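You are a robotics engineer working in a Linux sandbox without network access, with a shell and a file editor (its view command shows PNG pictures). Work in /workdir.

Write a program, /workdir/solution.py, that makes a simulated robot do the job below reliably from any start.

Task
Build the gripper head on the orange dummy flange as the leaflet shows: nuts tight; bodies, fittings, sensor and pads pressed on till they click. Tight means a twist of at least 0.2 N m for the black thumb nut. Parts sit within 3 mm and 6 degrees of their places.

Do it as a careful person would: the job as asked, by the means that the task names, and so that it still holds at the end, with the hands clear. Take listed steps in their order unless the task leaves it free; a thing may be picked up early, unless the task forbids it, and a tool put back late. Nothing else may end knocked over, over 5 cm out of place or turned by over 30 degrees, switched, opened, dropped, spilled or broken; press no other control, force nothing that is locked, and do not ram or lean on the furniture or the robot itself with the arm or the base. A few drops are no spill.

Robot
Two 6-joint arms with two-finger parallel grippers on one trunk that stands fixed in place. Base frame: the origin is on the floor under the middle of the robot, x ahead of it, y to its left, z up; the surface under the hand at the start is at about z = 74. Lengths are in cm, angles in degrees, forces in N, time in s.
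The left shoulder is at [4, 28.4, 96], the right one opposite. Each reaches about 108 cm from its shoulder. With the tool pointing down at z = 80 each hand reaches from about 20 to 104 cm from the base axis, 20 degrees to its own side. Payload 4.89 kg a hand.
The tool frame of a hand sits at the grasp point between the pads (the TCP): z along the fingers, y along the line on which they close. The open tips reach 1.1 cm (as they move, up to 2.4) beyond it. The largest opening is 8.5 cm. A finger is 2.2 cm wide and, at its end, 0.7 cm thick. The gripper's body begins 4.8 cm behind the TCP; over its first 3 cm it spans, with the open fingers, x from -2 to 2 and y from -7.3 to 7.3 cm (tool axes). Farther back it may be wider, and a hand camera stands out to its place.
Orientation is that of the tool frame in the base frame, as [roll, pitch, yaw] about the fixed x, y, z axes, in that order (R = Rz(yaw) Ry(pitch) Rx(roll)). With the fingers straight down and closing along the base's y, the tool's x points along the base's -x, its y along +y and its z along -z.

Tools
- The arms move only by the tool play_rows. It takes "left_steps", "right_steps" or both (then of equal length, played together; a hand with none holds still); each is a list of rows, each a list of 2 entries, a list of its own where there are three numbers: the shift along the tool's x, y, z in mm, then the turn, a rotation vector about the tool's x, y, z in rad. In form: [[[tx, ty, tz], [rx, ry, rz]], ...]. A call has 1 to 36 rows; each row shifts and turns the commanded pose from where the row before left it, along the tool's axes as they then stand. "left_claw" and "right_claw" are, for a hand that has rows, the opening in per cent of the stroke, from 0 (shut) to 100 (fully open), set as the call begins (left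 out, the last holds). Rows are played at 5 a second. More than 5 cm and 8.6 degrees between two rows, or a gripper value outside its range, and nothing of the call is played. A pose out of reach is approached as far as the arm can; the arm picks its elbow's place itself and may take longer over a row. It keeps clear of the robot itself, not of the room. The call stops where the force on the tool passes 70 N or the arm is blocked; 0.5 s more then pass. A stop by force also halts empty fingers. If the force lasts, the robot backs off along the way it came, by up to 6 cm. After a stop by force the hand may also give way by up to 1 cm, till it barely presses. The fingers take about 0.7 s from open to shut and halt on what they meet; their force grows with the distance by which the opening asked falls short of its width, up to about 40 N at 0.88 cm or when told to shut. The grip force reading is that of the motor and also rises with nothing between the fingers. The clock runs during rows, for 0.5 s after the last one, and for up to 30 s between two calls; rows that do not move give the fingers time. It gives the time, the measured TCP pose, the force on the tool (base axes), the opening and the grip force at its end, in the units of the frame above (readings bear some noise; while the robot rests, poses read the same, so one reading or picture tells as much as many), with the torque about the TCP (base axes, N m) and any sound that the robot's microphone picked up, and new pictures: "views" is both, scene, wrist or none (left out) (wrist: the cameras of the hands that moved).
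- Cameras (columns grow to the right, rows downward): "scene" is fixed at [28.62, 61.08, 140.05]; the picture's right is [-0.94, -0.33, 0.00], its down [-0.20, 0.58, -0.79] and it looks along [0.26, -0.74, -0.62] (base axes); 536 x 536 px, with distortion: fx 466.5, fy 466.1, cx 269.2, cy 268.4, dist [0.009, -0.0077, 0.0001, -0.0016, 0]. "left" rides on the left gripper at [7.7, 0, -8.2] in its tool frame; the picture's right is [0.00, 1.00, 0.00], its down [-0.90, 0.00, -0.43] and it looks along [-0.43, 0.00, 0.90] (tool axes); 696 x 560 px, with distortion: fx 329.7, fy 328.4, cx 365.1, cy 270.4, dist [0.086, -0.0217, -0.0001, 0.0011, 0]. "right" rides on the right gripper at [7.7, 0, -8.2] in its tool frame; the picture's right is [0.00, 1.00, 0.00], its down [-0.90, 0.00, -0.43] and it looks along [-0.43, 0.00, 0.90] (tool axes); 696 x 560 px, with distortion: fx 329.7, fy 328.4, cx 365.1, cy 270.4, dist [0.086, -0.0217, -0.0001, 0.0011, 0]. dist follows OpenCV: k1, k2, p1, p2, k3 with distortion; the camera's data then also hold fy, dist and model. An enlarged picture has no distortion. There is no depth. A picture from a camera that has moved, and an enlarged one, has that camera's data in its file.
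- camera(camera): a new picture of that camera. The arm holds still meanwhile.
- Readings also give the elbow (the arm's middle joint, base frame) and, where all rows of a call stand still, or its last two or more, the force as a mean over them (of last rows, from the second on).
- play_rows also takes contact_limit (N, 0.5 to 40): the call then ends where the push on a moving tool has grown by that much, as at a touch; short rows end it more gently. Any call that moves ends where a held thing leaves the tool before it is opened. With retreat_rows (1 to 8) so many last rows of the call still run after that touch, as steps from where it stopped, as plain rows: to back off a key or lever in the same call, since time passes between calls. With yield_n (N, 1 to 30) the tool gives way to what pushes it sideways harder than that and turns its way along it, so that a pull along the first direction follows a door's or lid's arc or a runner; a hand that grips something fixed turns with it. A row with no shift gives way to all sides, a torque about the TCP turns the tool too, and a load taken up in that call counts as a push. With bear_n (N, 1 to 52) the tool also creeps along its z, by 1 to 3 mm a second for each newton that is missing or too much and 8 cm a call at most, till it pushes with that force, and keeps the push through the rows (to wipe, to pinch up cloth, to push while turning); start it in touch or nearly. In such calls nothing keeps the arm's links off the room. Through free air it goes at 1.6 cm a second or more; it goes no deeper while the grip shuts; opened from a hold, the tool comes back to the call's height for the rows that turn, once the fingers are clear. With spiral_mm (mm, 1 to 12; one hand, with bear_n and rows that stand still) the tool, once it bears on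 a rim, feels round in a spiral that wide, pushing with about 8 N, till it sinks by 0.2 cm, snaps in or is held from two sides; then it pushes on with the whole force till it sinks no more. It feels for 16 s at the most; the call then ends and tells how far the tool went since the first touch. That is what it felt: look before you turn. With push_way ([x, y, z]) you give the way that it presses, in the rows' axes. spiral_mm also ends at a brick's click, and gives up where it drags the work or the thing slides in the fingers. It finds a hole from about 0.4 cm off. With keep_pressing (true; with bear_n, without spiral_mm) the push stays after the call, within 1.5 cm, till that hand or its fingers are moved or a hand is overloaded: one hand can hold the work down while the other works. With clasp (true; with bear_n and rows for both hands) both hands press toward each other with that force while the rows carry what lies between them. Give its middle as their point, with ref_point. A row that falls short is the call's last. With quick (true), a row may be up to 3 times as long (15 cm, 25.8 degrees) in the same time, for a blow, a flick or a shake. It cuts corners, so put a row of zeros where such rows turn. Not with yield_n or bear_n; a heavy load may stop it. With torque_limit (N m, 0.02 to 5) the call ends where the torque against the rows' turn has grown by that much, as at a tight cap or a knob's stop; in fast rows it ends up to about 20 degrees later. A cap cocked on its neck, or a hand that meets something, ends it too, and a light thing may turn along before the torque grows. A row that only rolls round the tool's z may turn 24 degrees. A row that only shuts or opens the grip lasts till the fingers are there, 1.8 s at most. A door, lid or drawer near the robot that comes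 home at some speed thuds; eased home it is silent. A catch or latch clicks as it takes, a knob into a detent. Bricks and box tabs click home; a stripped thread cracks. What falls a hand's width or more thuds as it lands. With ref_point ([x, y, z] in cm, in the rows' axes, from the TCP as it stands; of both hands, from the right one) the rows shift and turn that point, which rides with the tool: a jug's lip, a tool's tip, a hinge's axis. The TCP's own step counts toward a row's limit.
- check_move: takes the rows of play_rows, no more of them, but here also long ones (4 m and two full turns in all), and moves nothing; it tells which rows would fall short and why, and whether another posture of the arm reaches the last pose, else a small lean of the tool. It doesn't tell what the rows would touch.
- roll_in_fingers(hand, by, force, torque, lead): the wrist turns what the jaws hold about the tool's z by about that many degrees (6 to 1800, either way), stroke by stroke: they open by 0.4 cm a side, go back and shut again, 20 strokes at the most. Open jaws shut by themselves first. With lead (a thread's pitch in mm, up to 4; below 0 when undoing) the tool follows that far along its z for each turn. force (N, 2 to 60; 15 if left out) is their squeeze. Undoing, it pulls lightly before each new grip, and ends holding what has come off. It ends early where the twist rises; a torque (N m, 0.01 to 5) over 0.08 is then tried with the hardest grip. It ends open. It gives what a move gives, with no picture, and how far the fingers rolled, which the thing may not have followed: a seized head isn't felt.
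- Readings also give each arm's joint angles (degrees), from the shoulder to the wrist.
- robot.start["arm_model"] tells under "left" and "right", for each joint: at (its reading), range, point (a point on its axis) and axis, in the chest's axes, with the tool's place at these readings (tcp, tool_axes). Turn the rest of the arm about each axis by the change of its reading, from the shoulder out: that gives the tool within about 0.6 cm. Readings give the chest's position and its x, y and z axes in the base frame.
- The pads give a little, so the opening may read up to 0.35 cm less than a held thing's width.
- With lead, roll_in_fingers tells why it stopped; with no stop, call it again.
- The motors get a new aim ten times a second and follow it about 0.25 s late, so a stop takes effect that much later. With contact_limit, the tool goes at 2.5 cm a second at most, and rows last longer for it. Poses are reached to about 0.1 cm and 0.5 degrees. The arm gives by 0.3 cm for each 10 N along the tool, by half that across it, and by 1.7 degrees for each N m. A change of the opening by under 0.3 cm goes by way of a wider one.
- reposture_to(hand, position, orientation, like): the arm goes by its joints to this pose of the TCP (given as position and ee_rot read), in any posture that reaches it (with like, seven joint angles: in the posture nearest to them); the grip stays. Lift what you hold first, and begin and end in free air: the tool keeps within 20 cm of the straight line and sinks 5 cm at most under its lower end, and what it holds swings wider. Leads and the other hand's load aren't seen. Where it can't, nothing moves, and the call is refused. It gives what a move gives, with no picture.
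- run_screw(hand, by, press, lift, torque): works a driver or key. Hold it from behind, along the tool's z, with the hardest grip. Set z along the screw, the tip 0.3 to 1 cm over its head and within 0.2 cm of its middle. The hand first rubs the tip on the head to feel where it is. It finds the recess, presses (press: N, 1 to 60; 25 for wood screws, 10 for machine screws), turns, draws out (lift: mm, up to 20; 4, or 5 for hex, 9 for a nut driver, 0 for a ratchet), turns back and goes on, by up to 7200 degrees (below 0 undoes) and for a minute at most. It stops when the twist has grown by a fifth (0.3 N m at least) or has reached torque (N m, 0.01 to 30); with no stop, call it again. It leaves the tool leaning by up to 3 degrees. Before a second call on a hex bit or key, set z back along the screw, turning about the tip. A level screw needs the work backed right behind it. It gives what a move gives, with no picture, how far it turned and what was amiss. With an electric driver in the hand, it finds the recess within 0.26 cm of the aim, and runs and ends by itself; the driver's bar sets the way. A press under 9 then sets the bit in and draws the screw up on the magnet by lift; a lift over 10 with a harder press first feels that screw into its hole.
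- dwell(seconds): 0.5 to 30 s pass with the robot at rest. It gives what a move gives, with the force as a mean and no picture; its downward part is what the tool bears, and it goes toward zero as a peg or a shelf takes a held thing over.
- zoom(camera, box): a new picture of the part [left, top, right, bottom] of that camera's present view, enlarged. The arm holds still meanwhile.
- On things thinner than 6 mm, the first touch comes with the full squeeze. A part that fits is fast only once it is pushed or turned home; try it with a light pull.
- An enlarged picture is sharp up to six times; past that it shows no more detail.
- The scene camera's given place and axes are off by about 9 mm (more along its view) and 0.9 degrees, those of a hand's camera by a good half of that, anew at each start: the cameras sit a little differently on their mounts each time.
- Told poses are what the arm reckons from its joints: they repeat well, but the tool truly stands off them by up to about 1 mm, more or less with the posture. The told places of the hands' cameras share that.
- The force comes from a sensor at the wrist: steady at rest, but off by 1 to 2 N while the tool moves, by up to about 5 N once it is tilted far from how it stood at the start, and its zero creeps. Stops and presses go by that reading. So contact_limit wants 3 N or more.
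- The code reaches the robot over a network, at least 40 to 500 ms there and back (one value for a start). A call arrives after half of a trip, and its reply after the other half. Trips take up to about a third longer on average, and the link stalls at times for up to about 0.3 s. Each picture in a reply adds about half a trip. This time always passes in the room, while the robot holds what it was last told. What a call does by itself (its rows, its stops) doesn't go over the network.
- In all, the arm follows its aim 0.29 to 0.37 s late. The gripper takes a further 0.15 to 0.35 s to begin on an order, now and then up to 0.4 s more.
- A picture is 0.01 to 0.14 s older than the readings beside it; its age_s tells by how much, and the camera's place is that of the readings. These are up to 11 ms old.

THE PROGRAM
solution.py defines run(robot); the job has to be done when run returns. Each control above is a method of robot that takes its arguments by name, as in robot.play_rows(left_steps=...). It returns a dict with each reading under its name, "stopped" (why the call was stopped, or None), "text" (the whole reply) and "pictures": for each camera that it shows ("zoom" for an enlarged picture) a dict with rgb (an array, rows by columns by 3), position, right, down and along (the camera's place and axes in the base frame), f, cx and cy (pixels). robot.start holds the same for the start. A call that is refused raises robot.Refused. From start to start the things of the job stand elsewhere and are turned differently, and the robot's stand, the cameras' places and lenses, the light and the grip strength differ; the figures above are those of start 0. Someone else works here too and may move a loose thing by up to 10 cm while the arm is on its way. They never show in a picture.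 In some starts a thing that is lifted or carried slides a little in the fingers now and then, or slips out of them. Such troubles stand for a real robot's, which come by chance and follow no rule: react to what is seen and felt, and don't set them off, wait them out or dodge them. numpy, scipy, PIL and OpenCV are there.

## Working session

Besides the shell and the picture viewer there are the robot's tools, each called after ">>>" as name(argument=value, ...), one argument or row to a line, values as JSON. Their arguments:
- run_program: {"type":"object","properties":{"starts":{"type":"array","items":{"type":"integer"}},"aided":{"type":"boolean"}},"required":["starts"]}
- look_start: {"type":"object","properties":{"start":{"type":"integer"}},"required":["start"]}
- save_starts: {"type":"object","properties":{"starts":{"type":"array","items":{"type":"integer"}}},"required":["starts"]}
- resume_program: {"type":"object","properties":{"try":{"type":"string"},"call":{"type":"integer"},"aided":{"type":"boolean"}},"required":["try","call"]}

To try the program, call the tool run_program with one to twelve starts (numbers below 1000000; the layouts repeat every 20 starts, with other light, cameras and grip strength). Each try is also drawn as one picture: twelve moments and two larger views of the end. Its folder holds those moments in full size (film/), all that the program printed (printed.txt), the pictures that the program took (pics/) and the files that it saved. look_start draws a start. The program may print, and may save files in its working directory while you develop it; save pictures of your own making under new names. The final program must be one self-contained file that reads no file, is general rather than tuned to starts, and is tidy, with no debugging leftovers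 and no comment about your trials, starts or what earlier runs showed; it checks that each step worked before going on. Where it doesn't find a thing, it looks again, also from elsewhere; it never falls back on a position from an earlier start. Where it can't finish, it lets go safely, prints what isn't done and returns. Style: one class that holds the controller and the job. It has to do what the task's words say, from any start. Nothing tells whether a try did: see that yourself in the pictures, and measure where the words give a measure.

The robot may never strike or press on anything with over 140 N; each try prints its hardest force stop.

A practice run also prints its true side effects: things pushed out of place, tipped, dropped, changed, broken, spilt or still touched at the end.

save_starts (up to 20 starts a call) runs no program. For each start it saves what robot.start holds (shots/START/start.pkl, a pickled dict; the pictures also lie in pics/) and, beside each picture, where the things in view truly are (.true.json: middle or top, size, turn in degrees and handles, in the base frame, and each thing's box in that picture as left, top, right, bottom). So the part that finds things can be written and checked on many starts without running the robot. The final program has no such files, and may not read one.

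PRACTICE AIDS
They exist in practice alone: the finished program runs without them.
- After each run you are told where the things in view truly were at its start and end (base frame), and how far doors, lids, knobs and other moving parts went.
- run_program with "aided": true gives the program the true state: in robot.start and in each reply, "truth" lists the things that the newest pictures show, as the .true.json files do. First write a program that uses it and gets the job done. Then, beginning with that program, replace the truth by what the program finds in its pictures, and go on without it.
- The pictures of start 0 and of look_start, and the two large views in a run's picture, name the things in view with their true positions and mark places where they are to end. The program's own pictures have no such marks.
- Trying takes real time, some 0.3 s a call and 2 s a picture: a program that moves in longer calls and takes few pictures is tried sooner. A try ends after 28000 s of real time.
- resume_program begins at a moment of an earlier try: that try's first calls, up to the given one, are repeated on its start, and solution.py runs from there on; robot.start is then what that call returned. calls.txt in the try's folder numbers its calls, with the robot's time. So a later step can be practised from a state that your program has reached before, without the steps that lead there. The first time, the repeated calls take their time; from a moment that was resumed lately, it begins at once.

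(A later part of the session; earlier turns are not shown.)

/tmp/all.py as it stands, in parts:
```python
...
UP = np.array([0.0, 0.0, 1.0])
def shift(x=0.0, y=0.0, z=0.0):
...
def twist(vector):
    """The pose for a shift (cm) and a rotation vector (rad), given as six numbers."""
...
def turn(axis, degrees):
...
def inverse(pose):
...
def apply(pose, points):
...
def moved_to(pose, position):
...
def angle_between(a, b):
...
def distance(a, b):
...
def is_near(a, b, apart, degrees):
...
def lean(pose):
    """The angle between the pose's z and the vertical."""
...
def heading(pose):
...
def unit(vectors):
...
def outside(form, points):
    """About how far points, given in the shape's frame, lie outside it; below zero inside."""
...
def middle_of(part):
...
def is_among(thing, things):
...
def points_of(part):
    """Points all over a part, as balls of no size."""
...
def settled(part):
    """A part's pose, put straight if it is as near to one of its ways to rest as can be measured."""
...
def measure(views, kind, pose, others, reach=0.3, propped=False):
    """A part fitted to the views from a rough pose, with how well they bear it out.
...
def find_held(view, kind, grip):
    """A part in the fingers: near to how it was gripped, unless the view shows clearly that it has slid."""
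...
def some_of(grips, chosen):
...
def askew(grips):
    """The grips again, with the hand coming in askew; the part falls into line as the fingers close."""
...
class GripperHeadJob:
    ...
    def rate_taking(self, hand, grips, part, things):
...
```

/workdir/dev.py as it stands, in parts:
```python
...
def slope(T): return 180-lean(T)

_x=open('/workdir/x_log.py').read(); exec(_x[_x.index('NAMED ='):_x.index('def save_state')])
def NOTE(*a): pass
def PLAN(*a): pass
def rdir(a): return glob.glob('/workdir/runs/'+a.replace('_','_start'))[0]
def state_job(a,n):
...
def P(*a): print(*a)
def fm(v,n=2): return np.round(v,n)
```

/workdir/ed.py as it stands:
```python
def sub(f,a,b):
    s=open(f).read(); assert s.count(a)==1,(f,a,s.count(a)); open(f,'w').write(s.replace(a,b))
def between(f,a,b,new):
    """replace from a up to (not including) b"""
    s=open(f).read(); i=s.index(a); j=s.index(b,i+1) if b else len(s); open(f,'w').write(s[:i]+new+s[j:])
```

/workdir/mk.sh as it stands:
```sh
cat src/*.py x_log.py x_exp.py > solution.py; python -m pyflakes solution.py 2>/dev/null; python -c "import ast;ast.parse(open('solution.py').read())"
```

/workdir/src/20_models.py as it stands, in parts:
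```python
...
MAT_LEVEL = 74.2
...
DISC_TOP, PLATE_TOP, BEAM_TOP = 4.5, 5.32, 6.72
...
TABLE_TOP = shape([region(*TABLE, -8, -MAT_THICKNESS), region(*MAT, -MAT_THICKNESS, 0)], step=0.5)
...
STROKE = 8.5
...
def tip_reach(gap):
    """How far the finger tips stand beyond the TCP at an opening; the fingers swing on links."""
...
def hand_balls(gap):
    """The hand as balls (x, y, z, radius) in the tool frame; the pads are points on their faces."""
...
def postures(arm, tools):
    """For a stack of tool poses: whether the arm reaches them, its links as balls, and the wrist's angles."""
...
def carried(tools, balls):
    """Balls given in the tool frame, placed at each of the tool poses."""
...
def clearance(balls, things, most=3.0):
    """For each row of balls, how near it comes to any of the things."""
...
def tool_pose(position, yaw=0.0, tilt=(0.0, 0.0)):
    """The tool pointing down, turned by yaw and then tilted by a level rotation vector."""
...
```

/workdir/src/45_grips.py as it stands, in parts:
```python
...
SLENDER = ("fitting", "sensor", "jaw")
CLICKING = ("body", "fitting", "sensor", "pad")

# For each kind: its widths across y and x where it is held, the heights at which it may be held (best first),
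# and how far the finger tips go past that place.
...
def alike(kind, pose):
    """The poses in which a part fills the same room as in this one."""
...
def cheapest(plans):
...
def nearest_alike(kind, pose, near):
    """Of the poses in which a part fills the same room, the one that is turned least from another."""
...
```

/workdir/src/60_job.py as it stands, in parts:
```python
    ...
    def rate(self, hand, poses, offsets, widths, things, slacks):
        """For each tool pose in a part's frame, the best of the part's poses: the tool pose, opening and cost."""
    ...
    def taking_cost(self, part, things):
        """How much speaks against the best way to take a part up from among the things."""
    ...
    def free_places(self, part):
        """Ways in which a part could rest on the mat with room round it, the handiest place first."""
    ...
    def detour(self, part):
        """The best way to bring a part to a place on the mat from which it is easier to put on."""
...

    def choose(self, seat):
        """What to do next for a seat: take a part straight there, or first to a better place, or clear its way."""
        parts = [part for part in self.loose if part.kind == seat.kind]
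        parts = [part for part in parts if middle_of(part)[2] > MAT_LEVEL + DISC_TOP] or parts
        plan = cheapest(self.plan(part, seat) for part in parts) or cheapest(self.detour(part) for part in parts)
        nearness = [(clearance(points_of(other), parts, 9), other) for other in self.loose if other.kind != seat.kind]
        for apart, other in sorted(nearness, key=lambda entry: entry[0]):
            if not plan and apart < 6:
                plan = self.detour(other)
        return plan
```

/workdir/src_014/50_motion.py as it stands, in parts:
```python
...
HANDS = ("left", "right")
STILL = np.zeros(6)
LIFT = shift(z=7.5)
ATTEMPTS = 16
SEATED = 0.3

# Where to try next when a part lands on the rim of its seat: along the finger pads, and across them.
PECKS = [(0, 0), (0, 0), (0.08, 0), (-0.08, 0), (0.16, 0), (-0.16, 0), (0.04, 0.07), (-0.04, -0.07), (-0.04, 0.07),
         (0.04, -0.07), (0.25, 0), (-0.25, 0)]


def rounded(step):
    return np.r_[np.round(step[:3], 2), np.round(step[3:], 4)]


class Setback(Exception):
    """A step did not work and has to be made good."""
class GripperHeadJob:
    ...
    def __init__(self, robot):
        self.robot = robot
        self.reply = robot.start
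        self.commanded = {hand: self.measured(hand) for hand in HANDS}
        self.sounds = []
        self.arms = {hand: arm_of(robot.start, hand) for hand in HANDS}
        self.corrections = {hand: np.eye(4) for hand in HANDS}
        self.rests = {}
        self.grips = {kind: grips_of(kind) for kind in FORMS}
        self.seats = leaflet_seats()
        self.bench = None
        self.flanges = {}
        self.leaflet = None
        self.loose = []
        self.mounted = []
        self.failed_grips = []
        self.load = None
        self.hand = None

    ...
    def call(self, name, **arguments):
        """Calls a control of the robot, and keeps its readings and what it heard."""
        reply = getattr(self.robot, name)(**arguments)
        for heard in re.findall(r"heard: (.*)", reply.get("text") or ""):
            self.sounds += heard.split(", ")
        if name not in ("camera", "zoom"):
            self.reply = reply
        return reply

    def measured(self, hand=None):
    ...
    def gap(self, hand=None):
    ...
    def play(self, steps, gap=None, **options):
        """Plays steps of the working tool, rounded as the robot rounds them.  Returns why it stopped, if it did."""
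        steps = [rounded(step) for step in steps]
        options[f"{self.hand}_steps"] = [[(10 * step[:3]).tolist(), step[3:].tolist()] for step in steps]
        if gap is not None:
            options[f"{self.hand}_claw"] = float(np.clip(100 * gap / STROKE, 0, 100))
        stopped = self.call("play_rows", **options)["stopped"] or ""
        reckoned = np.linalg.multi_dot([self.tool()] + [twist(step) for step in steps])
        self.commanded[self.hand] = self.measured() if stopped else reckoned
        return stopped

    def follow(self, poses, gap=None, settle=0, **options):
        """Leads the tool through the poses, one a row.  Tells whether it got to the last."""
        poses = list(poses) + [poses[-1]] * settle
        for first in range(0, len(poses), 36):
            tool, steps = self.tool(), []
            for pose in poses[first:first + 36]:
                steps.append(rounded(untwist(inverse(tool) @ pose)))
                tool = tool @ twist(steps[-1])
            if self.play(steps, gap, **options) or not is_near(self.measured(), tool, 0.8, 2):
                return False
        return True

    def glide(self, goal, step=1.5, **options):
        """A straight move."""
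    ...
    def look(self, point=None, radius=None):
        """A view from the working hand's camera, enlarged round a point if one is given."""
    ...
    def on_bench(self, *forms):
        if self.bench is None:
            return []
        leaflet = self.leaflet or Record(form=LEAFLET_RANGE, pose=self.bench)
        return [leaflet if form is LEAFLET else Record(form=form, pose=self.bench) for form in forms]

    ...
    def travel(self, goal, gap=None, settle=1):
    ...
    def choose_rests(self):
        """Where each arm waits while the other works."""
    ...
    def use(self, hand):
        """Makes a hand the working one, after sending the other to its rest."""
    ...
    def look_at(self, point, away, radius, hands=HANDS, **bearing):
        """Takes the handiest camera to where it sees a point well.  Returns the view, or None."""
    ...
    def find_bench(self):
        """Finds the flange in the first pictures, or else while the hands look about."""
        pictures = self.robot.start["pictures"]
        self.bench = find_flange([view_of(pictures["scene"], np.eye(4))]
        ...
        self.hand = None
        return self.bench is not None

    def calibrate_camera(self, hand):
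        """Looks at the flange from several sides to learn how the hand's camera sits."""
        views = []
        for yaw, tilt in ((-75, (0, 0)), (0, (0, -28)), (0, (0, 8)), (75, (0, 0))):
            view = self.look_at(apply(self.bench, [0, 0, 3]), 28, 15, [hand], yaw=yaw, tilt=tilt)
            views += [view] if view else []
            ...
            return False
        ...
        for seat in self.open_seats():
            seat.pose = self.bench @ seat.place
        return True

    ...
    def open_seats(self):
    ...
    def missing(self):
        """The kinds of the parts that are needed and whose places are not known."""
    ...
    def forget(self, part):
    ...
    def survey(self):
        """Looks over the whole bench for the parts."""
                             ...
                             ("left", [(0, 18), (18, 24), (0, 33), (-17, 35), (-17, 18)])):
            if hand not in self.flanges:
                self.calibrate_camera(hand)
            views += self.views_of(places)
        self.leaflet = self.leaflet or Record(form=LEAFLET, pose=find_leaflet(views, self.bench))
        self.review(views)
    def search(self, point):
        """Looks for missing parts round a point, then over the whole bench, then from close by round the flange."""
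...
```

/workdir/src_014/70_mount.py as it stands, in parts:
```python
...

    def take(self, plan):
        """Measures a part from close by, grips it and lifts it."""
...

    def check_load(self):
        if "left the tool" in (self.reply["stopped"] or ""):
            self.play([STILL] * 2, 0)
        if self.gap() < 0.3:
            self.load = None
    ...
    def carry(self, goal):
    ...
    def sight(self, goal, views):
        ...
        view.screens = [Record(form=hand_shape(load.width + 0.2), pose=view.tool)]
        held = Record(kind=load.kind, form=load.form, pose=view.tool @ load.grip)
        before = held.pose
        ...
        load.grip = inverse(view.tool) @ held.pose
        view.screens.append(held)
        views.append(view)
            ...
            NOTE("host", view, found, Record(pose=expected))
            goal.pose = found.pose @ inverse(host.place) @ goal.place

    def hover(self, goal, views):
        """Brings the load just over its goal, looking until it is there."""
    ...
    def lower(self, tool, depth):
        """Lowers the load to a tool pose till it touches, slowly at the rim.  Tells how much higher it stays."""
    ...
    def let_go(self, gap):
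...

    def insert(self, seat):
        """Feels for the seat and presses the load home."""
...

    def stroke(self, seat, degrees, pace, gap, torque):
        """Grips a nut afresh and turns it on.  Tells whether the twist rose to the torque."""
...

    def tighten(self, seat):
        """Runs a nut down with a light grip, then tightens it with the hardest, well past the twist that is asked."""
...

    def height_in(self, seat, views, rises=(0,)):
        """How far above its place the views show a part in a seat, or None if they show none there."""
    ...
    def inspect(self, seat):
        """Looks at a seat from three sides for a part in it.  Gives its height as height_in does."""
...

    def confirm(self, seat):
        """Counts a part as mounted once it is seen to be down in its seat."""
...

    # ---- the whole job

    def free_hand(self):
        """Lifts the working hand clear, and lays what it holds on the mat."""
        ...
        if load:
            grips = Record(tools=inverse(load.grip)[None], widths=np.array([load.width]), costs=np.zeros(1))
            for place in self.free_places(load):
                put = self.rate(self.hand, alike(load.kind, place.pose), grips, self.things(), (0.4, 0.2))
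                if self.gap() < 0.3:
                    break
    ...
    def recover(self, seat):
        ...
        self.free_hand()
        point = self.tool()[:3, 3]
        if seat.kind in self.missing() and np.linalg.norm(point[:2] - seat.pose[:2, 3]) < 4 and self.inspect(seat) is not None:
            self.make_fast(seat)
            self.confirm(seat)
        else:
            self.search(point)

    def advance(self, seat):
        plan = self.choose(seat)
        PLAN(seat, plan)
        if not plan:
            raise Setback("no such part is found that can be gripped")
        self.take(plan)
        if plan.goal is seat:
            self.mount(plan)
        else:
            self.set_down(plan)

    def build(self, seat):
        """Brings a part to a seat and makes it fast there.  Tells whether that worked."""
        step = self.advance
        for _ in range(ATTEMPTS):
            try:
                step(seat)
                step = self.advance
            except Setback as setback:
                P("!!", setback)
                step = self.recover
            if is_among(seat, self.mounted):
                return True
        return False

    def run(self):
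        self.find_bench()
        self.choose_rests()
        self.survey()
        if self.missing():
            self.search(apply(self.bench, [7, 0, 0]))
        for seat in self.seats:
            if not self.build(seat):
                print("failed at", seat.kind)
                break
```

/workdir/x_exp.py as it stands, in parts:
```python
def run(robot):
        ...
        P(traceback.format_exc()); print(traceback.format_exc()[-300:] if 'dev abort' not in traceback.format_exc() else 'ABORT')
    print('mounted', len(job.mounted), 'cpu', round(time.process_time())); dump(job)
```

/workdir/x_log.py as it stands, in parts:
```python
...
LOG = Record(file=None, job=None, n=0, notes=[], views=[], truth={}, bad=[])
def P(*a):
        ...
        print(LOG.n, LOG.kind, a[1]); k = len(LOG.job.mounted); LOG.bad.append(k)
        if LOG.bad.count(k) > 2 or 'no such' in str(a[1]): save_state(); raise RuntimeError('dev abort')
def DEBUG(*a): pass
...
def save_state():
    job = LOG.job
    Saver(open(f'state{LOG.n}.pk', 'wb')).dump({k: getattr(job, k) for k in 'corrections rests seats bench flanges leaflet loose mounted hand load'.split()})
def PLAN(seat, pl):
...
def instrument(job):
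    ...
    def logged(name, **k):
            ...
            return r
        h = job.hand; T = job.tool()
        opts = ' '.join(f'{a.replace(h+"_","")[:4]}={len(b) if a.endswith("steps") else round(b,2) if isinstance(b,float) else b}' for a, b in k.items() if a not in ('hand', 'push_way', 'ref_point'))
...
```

```bash
cd /workdir; python - <<'EOF'
from ed import *
f='src/50_motion.py'
between(f,'# Where to try next','def rounded','''# Where to try next when a part lands on the rim of its seat: along the finger pads, and across them.
PECKS = [(0, 0)] + sorted(((0.08 * i + 0.04 * (j % 2), 0.07 * j) for i in range(-4, 5) for j in range(-2, 3)),
                          key=lambda peck: np.hypot(peck[0], 1.6 * peck[1]))[:27]


''')
sub(f,'        self.sounds = []\n','        self.clicks = 0\n')
between(f,'        """Calls a control of the robot','        if name not in ("camera"','''        """Calls a control of the robot, keeps its readings, and counts the catches that are heard to take or let go."""
        try:
            reply = getattr(self.robot, name)(**arguments)
        except self.robot.Refused as refusal:
            raise Setback(f"the robot refused {name}: {refusal}") from refusal
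        for heard in re.findall(r"heard: (.*)", reply.get("text") or ""):
            self.clicks += heard.count("snap") - heard.count("pop")
''')
between(f,'        reckoned = np.linalg.multi_dot','    def follow','''        rows = int(re.search(r"row (\\d+)", stopped)[1]) if "row's line" in stopped else len(steps)
        tool = np.linalg.multi_dot([self.tool()] + [twist(step) for step in steps[:rows]])
        if "row's line" in stopped and "torque" not in stopped:
            way = unit(steps[rows - 1][:3])
            tool = tool @ shift(*way * (way @ apply(inverse(tool), self.measured()[:3, 3])))
        if stopped and ("row's line" not in stopped or not is_near(tool, self.measured(), 0.5, 2)):
            tool = self.measured()
        self.commanded[self.hand] = tool
        return stopped

''')
f='src/45_grips.py'
open(f,'a').write('''

def pushes(part):
    """Ways to push a part along with the finger tips: where they meet it, their direction, and where it ends."""
    points = apply(part.pose, part.form.cloud) - middle_of(part)
    gyration = np.mean(points[:, :2] ** 2) * 1.5
    for yaw, aside in itertools.product(range(0, 360, 30), (0, -0.7, 0.7) if part.form.radius > 3 else (0,)):
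        way, across = turn("z", yaw)[:3, :2].T
        met = points[np.abs(points @ across - aside * (points @ across).max()) < 0.5]
        point = middle_of(part) + way * (met @ way).min() + across * aside * (points @ across).max()
        moved = Record(kind=part.kind, form=part.form, pose=part.pose)
        for _ in range(20):
            middle = middle_of(moved)
            swing = np.cross(UP, apply(moved.pose @ inverse(part.pose), point) - middle)
            step = np.linalg.solve(np.eye(3) + np.outer(swing, swing) / gyration, way * PUSH / 20)
            moved.pose = twist([*(middle + step), 0, 0, swing @ step / gyration]) @ shift(*-middle) @ moved.pose
        yield Record(point=point, way=way, moved=moved)
''')
sub(f,'CLICKING = ("body", "fitting", "sensor", "pad")\n','CLICKING = ("body", "fitting", "sensor", "pad")\nPUSH = 4.0\n')
f='src/60_job.py'
between(f,'    def choose(self, seat)',None,'''    def gets_hemmed_in(self, part):
        """Whether a part would be hard to take once the parts before it are mounted, and is easier to take now."""
        last = max(k for k, seat in enumerate(self.seats) if seat.kind == part.kind)
        coming = self.seats[len(self.mounted):last]
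        if not any(np.linalg.norm((middle_of(part) - middle_of(seat))[:2]) < 9 for seat in coming):
            return False
        later = self.taking_cost(part, self.things(part) + coming)
        return later > 40 and later > self.taking_cost(part, self.things(part)) + 15

    def choose(self, seat):
        """What to do next for a seat: take a part straight there, or first to a better place, or clear its way."""
        parts = [part for part in self.loose if part.kind == seat.kind]
        parts = [part for part in parts if middle_of(part)[2] > MAT_LEVEL + DISC_TOP] or parts
        others = [part for part in self.loose if part.kind != seat.kind]
        plan = None
        for other in others:
            if not plan and self.gets_hemmed_in(other):
                plan = self.detour(other)
        plan = plan or cheapest(self.plan(part, seat) for part in parts) or cheapest(self.detour(part) for part in parts)
        nearness = [(clearance(points_of(other), parts, 9), other) for other in others]
        for apart, other in sorted(nearness, key=lambda entry: entry[0]):
            if not plan and apart < 6:
                plan = self.detour(other)
        return plan

    def plan_push(self, part, push):
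        """The best way to hold the shut fingers for a push, or None.  The cost tells where it gets the part."""
        things, plans = self.things(part), []
        below = apply(inverse(self.bench), [middle_of(push.moved)]) * [1, 1, 0] - 4 * UP
        if clearance(points_of(push.moved) + [0, 0, 0.1, 0], things + self.on_bench(TABLE_TOP)) < -0.05 \\
                or outside(TABLE_TOP, below)[0] > -3:
            return None
        tilts = [(0, 0)] + [slope * turn("z", yaw)[:2, 0] for slope in (15, 28, 40) for yaw in range(0, 360, 20)]
        turns = np.array([tool_pose([0, 0, 0], yaw, tilt) @ shift(z=-tip_reach(0)) for yaw in range(-90, 270, 45) for tilt in tilts])
        lowest = carried(turns, hand_balls(0))[:, :, 2].min(axis=1)
        turns[:, 2, 3] += points_of(part)[:, 2].min() + 0.2 - lowest
        for hand, back in itertools.product(self.flanges, (1.8, 2.8)):
            stops = [shift(*(push.point + along * push.way)[:2]) for along in (-back, PUSH / 2 - 1, PUSH - 1)]
            tools = turns[postures(self.arms[hand], stops[0] @ turns).reached]
            for stop, obstacles in zip([LIFT @ stops[0]] + stops, [things, things + [part], things, things]):
                tools = tools[self.room(hand, stop @ tools, 0, obstacles) > 0.15] if len(tools) else tools
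            plans += [Record(part=part, hand=hand, start=stops[0] @ tool, end=stops[-1] @ tool, cost=0.4 * (180 - lean(tool)) - back)
                      for tool in tools]
        plan = cheapest(plans)
        if plan:
            away = np.linalg.norm(middle_of(push.moved) - apply(self.bench, [-12, 0, 0]))
            plan.cost += min(self.taking_cost(push.moved, things), 150) + 5 * away
        return plan
''')
f='src/70_mount.py'
between(f,'    def take(self, plan)','    def check_load','''    def visit(self, part, hand, tool, gap):
        """Brings a hand over a part, which then no longer counts as lying there, and measures it from close by."""
        self.use(hand)
        self.failed_grips.append(tool)
        if not self.travel(LIFT @ tool, gap, settle=2):
            raise Setback("there is no way to the part")
        view = self.look(middle_of(part), part.form.radius + 3)
        self.forget(part)
        seen = measure([view], part.kind, part.pose, self.things(), 0.6)
        NOTE("take", view, seen, part)
        if not seen.sure:
            raise Setback("the part is not where it was")
        return settled(seen)

    def nudge(self, plan):
        """Slides a part that cannot be gripped a little way over the table."""
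        self.visit(plan.part, plan.hand, plan.start, 3)
        self.play([STILL], 0)
        if self.glide(plan.start, 0.5, contact_limit=5) or distance(self.tool(), plan.start) < 0.3:
            self.glide(moved_to(plan.end, [*plan.end[:2, 3], self.tool()[2, 3]]), 0.4, contact_limit=8)
            self.glide(shift(*0.6 * unit((plan.start - plan.end)[:3, 3])) @ self.tool(), 0.4)
        self.glide(LIFT @ self.tool(), 1.0)
        self.search(plan.end[:3, 3])

    def take(self, plan):
        """Grips a part and lifts it."""
        part = plan.part
        pose = self.visit(part, plan.hand, plan.take, plan.opening)
        tool = nearest_alike(part.kind, pose, plan.take @ inverse(plan.approach)) @ plan.approach
        self.glide(LIFT @ tool)
        if not self.glide(tool, 0.5, contact_limit=5) and distance(self.tool(), tool) > 0.3:
            raise Setback("the fingers met something")
        self.play([STILL], 0)
        if abs(self.gap() - plan.width + 0.1) > 0.4 + 0.08 * angle_between(inverse(plan.grip), plan.approach):
            self.play([STILL], plan.opening)
            raise Setback("the fingers did not close on the part")
        grip = shift(*apply(inverse(self.tool()), tool[:3, 3]) * [1, 0, 1]) @ plan.grip
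        self.load = Record(kind=part.kind, form=part.form, grip=grip, gripped=grip, width=plan.width)
        self.glide(LIFT @ tool, 1.0)
        self.check_load()
        self.failed_grips.pop()

''')
between(f,'        held = Record(kind=load.kind, form=load.form, pose=view.tool @ load.grip)','        view.screens.append(held)','''        held = find_held(view, load.kind, load.gripped)
        NOTE("slid" if held.slid else "held", view, held, Record(pose=view.tool @ load.gripped))
        load.grip = inverse(view.tool) @ held.pose
''')
between(f,'    def insert(self, seat)','    def stroke','''    def clicks_due(self, *seats):
        """How many more catches have to be heard to take for the mounted parts and these to be fast."""
        return sum(seat.kind in CLICKING for seat in [*self.mounted, *seats]) - self.clicks

    def insert(self, seat):
        """Feels for the seat and presses the load in."""
        views, rims = [], []
        for along, across in PECKS:
            tool = self.hover(seat, views)
            self.goal = tool
            tool = shift(*(along * np.cross(UP, tool[:3, 1]) + across * tool[:3, 1])) @ tool
            rims.append(self.press(seat, tool) - seat.depth)
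            if rims[-1] < -0.55:
                return
            if len(rims) > 1 and min(rims[-2:]) > 0.2:
                self.load.gripped = shift(*-min(rims[-2:]) * tool[2, :3]) @ self.load.grip
                rims.clear()
            self.glide(shift(z=seat.depth + 0.45 + max(rims[-1:] + [0])) @ tool, 0.3, settle=1)
            self.check_load()
        raise Setback("the part does not go in")

    def press(self, seat, tool):
        """Lowers the load and, if it enters the seat, presses harder step by step.  Tells how much higher it stays."""
        clicks = self.clicks
        height = self.lower(tool, seat.depth)
        for force, entered in ((7, 0.1), (10, 0.55), (15, 0.55)):
            home = self.clicks > clicks or height < -0.15 if seat.kind in CLICKING else height < (0.95 if seat.kind == "nut" else 0.25)
            if home or height > seat.depth - entered:
                break
            here = moved_to(tool, self.measured()[:3, 3])
            self.follow([shift(z=-down) @ here for down in np.r_[0, np.arange(0, height + 0.8, 0.1)]], contact_limit=force)
            self.check_load()
            height = self.measured()[2, 3] - tool[2, 3]
        return height

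''')
between(f,'    def tighten(self, seat)','    def height_in','''    def reach_down(self, tools, gap, seat):
        """Brings a hand over the first of the tool poses at a seat that it has room for, and returns that pose."""
        options = [(min(room, 0.6) - 0.01 * rank - 0.2 * (hand != self.hand), hand, tool) for hand in self.flanges
                   for placed in [self.flanges[hand] @ inverse(self.flanges[seat.seen_by]) @ tools]
                   for rank, (tool, room) in enumerate(zip(placed, self.room(hand, placed, gap, self.things(seat))))]
        merit, hand, tool = max(options, key=lambda option: option[0])
        self.use(hand)
        if merit < -1 or not self.travel(shift(z=5) @ tool, gap, settle=2):
            raise Setback("there is no way to the part")
        seat.pose, seat.seen_by = self.flanges[hand] @ inverse(self.flanges[seat.seen_by]) @ seat.pose, hand
        return tool

    def tighten(self, seat):
        """Runs a nut down with a light grip, then tightens it with the hardest, well past the twist that is asked."""
        self.reach_down(tool_pose(apply(seat.pose, [0, 0, 3]))[None], 3.5, seat)
        any(self.stroke(seat, 316, 20, 2.1, 0.1) for _ in range(10))
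        if not any(self.stroke(seat, 100, 3, 0, 0.24) for _ in range(5)):
            raise Setback("the nut does not get tight")
        self.stroke(seat, 50, 2, 0, 0.36)
        self.let_go(3.4)

    def push_home(self, seat, force):
        """Presses on a part that stands in its seat with the shut finger tips."""
        top = apply(seat.pose, [0, 0, seat.form.corners[:, 2].max()])
        tools = np.array([tool_pose(top, heading(seat.pose) + yaw, (0, -tilt)) @ shift(z=-tip_reach(0) - tilt / 80)
                          for tilt in (0, 8, 16) for yaw in (-90, 0, 180, 90)])
        tool = self.reach_down(tools, 0, seat)
        if self.glide(shift(z=0.7) @ tool, 0.3, settle=1, contact_limit=force):
            self.glide(shift(z=-0.8) @ tool, 0.06, contact_limit=force)
        self.glide(shift(z=5) @ self.tool(), 1.0)
        self.play([STILL], 4)

''')
between(f,'    def confirm(self, seat)','    # ---- the whole job','''    def is_down(self, seat):
        """Whether the part in a seat is seen to be right down."""
        height = self.height_in(seat, [self.look(middle_of(seat), seat.form.radius + 3)])
        if height is None or height > SEATED:
            height = self.inspect(seat)
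        if height is None:
            raise Setback("the part does not sit in its place")
        return height < SEATED

    def make_fast(self, seat):
        """Finishes a part that stands in its seat, and counts it as mounted once it is seen and heard to be home."""
        if seat.kind == "nut":
            self.tighten(seat)
        for force in (6, 10, 14, None):
            if self.is_down(seat) and (self.clicks_due(seat) <= 0 or not force):
                self.mounted.append(seat)
                return
            if not force or seat.kind == "nut":
                raise Setback("the part does not go right down")
            self.push_home(seat, force)

    def uppermost(self):
        """The mounted parts that bear no other, the latest first."""
        return [seat for seat in self.mounted[::-1] if seat.kind != "plate" and not any(other.host is seat for other in self.mounted)]

    def close_catches(self):
        """Presses on one part after the other for as long as a catch was heard to let go and not to take again."""
        for seat in self.uppermost():
            if self.clicks_due() > 0 and seat.kind != "nut":
                self.push_home(seat, 10)
        self.unheard += max(self.clicks_due(), 0)
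        self.clicks += self.clicks_due()

    def mount(self, plan):
        seat = plan.goal
        self.carry(shift(z=seat.depth + 3.6) @ plan.put)
        self.insert(seat)
        self.let_go(plan.release)
        self.goal = None
        self.make_fast(seat)

''')
between(f,'            grips = Record(tools=inverse(load.grip)','                if self.gap() < 0.3:','''            for place in self.free_places(load):
                put = self.rate(self.hand, alike(load.kind, place.pose), inverse(load.grip)[None], [load.width], self.things(), (0.4, 0.2))
''')
sub(f,'''            self.make_fast(seat)
            self.confirm(seat)
''','''            self.make_fast(seat)
''')
sub(f,'''            goal.pose = found.pose @ inverse(host.place) @ goal.place
''','''            goal.pose, goal.seen_by = found.pose @ inverse(host.place) @ goal.place, self.hand
''')
between(f,'    def advance(self, seat)',None,'''    def advance(self, seat):
        """Does the next thing toward filling a seat."""
        plan = self.choose(seat)
        PLAN(seat, plan)
        if plan:
            self.take(plan)
            (self.mount if plan.goal is seat else self.set_down)(plan)
            return
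        parts = [part for part in self.loose if part.kind == seat.kind]
        plan = cheapest(self.plan_push(part, push) for part in parts for push in pushes(part))
        if not plan:
            raise Setback("the part cannot be reached" if parts else "no such part is found")
        self.nudge(plan)

    def build(self, seat, step):
        """Brings a part to a seat and makes it fast there, making good what goes wrong on the way."""
        reason = "it took too many steps"
        for _ in range(ATTEMPTS):
            try:
                step(seat)
                step = self.advance
            except Setback as setback:
                P("!!", setback)
                step, reason = self.recover, setback
            if is_among(seat, self.mounted):
                return
        raise Setback(f"the {seat.kind} could not be put on: {reason}")

    def check_over(self):
        """Looks once more at the parts on top, and puts on again any that has come off."""
        for seat in self.uppermost():
            view = self.look_at(middle_of(seat), 22, seat.form.radius + 3, list(self.flanges))
            height = self.height_in(seat, [view]) if view else None
            if height is None or height > SEATED:
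                height = self.inspect(seat)
            if height is None or height > SEATED:
                self.mounted = [other for other in self.mounted if other is not seat]
                self.build(seat, self.recover)

    def park(self):
        """Lets go of anything held and takes both hands clear."""
        if self.hand and self.rests:
            if self.load or self.tool()[2, 3] < MAT_LEVEL + 18:
                self.free_hand()
            for self.hand in (self.hand, HANDS[self.hand == "left"]):
                self.travel(self.rests[self.hand], STROKE)

    def run(self):
        try:
            self.find_bench()
            self.choose_rests()
            self.survey()
            if self.missing():
                self.search(apply(self.bench, [7, 0, 0]))
            for seat in self.seats:
                self.build(seat, self.advance)
                self.close_catches()
            self.check_over()
            self.close_catches()
        except Setback as setback:
            print(f"Stopped because {setback}.  Not mounted: {', '.join(seat.kind for seat in self.open_seats()) or 'nothing'}.")
        finally:
            self.park()
        if self.unheard:
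            print(f"{self.unheard} of the parts sit in their places but were not heard to click.")
''')
f='src/50_motion.py'
sub(f,'        self.clicks = 0\n','        self.clicks = 0\n        self.unheard = 0\n')
sub(f,'''        return self.bench is not None
''','''        if self.bench is None:
            raise Setback("the flange is not found")
''')
sub(f,'''            seat.pose = self.bench @ seat.place
''','''            seat.pose, seat.seen_by = flange @ seat.place, hand
''')
sub(f,'''            if hand not in self.flanges:
                self.calibrate_camera(hand)
''','''            if hand not in self.flanges and not any(self.calibrate_camera(hand, away) for away in (28, 34, 24)):
                continue
''')
sub(f,'''        self.leaflet = self.leaflet or Record''','''        if not views:
            raise Setback("the flange cannot be measured")
        self.leaflet = self.leaflet or Record''')
sub(f,'def calibrate_camera(self, hand):','def calibrate_camera(self, hand, away):')
sub(f,'[0, 0, 3]), 28, 15,','[0, 0, 3]), away, 15,')
f='x_log.py'
sub(f,"if LOG.bad.count(k) > 2 or 'no such' in str(a[1])","if LOG.bad.count(k) > 5 or 'no such' in str(a[1]) or 'cannot be reached' in str(a[1])")
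sub(f,"h = job.hand; T = job.tool()","h = job.hand; T = job.measured()")
sub(f,"re.sub(r' \\(.*? hand\\)|stopped in |; the commanded.*', '', r['stopped'])","re.sub(r' \\(.*? hand\\)|stopped in |; the commanded.*| on the tool changed.*| grew by the.*', '', r['stopped'])")
sub(f,"mounted hand load'","mounted hand load clicks'")
sub('x_exp.py',"'cpu', round(time.process_time()))","'clicks', job.clicks, 'calls', LOG.n, 'cpu', round(time.process_time()))")
EOF
cat > t_a.py <<'EOF'
from dev import *
for a,n in (('014_43',42),('014_49',365),('014_51',326),('014_50',398),('014_51',42),('014_48',42)):
    if not os.path.exists(rdir(a)+f'/state{n}.pk'): continue
    job=state_job(a,n); seat=job.open_seats()[0]; t0=time.time(); pl=job.choose(seat)
    print(a,seat.kind,pl and f'{pl.part.kind} {pl.hand} cost {pl.cost:.0f} w {pl.width} slopes {slope(pl.take):.0f},{slope(pl.put):.0f} skew {angle_between(inverse(pl.grip),pl.approach):.0f} detour {pl.goal is not seat}',round(time.time()-t0,1))
    if not pl:
        part=[p for p in job.loose if p.kind==seat.kind][0]
        for push in pushes(part):
            q=job.plan_push(part,push)
            if q: print('  push',fm(push.way[:2],1),fm((push.point-middle_of(part))[:2],1),q.hand,round(slope(q.start)),'->',round(heading(push.moved.pose)),round(q.cost))
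        print(round(time.time()-t0,1))
EOF
python t_a.py
```

```text
014_43 plate None 7.4
  push [1. 0.] [-4.1  0. ] right 28 -> 139 387
  push [1. 0.] [-0.4 -3.2] left 15 -> 178 373
  push [1. 0.] [-3.1  3.2] right 28 -> 108 375
  push [0.9 0.5] [-2.3 -1.3] right 28 -> 139 391
  push [0.9 0.5] [ 0.4 -3.6] left 15 -> 178 375
  push [0.9 0.5] [-4.8  1.1] right 28 -> 111 380
  push [0.5 0.9] [-1.3 -2.2] right 28 -> 139 390
  push [0.5 0.9] [ 1.2 -4.3] right 28 -> 170 378
  push [0.5 0.9] [-3.7 -0. ] right 28 -> 102 380
  push [0. 1.] [ 0.  -3.6] right 28 -> 139 384
  push [0. 1.] [ 3.3 -3. ] right 40 -> 171 378
  push [0. 1.] [-3.3 -0.6] right 28 -> 100 376
  push [-0.5  0.9] [ 2.3 -4. ] right 28 -> 139 375
  push [-0.5  0.9] [ 4.  -1.9] right 40 -> 166 372
  push [-0.5  0.9] [-1.6 -2.4] right 15 -> 99 369
  push [-0.9  0.5] [ 3.8 -2.2] right 28 -> 139 366
  push [-0.9  0.5] [4.3 0.1] right 40 -> 164 365
  push [-0.9  0.5] [ 2.3 -3.9] right 28 -> 116 373
  push [-1.  0.] [4.1 0. ] right 40 -> 139 361
  push [-1.  0.] [0.4 3.2] left 28 -> 178 365
  push [-1.  0.] [ 3.1 -3.2] right 40 -> 108 373
  push [-0.9 -0.5] [2.3 1.3] left 28 -> 139 353
  push [-0.9 -0.5] [-0.4  3.6] left 28 -> 178 364
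  push [-0.9 -0.5] [ 4.8 -1.1] right 40 -> 111 368
  push [-0.5 -0.9] [1.3 2.2] right 40 -> 139 358
  push [-0.5 -0.9] [-1.2  4.3] right 40 -> 170 370
  push [-0.5 -0.9] [3.7 0. ] right 40 -> 102 368
  push [-0. -1.] [0.  3.6] right 40 -> 139 364
  push [-0. -1.] [-3.3  3. ] right 28 -> 171 371
  push [-0. -1.] [3.3 0.6] right 40 -> 100 372
  push [ 0.5 -0.9] [-2.3  4. ] right 28 -> 139 370
  push [ 0.5 -0.9] [-4.   1.9] right 28 -> 166 377
  push [ 0.5 -0.9] [1.6 2.4] right 28 -> 99 369
  push [ 0.9 -0.5] [-3.8  2.2] right 28 -> 139 380
  push [ 0.9 -0.5] [-4.3 -0.1] right 15 -> 164 378
  push [ 0.9 -0.5] [-2.3  3.9] right 28 -> 116 371
15.0
014_49 jaw jaw right cost 67 w 1.6 slopes 19,15 skew 19 detour False 2.3
014_51 jaw jaw right cost 121 w 0.8 slopes 19,15 skew 19 detour False 2.4
014_50 pad pad right cost 85 w 1.5 slopes 15,15 skew 0 detour False 0.9
014_51 plate jaw right cost 39 w 0.8 slopes 15,15 skew 0 detour True 6.4
014_48 plate plate left cost 16 w 4.8 slopes 0,0 skew 0 detour False 6.9
```

```bash
cd /workdir; cat > t_a.py <<'EOF'
from dev import *
job=state_job('014_43',42); part=[p for p in job.loose if p.kind=='plate'][0]; th=job.things(part); g=job.grips['plate']; ga=askew(some_of(g,g.costs<22))
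for x in (21.5,18,15):
    for y in (29,26,23,20):
        o=''
        for yaw in range(0,180,15):
            part.pose=job.bench@shift(x,y,-.2)@turn('z',yaw); c=[(gg.costs+job.rate_taking(h,gg,part,th).costs).min() for gg in (g,ga) for h in HANDS]
            o+='.' if min(c)>1e9 else 'LRlr'[np.argmin(c)]
        print(x,y,o,end='   ')
    print()
job=state_job('014_50',398); part=[p for p in job.loose if p.kind=='pad'][0]; g=job.grips['pad']; r=job.rate_taking('right',g,part,job.things(part)); seat=job.open_seats()[0]
put=job.rate('right',alike('pad',seat.pose),g.tools,g.widths,job.things(part),(.4,.2))
for k in np.argsort(g.costs+r.costs)[:6]: print(g.widths[k],g.costs[k],r.costs[k],put.costs[k],slope(r.tools[k]))
pl=job.plan(part,seat); print(pl.opening,pl.release,fm(apply(pl.take,[0,0,tip_reach(1.5)])))
EOF
python t_a.py
```

```text
21.5 29 ............   21.5 26 ............   21.5 23 ...LLL......   21.5 20 .....LLLL...   
18 29 ............   18 26 ..RR........   18 23 RRRRLLLLLL..   18 20 ..........R.   
15 29 .RRRR.......   15 26 RRRRRRR....R   15 23 RRRRRRLLLLRR   15 20 r.lrRRRLLRRr   
1.5 19.465 34.74197428850218 25.7980474466761 15.000096974843984
1.5 18.784999999999997 37.93543656036891 37.376698028672095 15.000096974843984
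1.5 19.465 37.34679452467 25.59569104913092 15.000096974843984
1.5 15.865000000000002 40.95129858771596 28.572785605784823 30.000096974825567
1.5 33.985 23.20343010181463 18.661395216886145 15.000096974843984
1.5 23.065 35.63363726328348 18.242964761020417 15.000096974843984
3.3 2.3 [ 83.98 -46.19  76.08]
```

```bash
cd /workdir; python - <<'EOF'
from ed import *
f='src/70_mount.py'
between(f,'        point = self.tool()[:3, 3]\n        if seat.kind in self.missing() and np','    def advance','''        point = self.tool()[:3, 3]
        at_seat = np.linalg.norm(point[:2] - seat.pose[:2, 3]) < 4
        if not at_seat:
            self.search(point)
        if seat.kind in self.missing() and self.inspect(seat) is not None:
            self.make_fast(seat)
        elif at_seat:
            self.search(point)

''')
sub(f,'self.build(seat, self.recover)','self.build(seat, self.recover if height is None else self.make_fast)')
EOF
sh mk.sh
```

```text
(no output)
```

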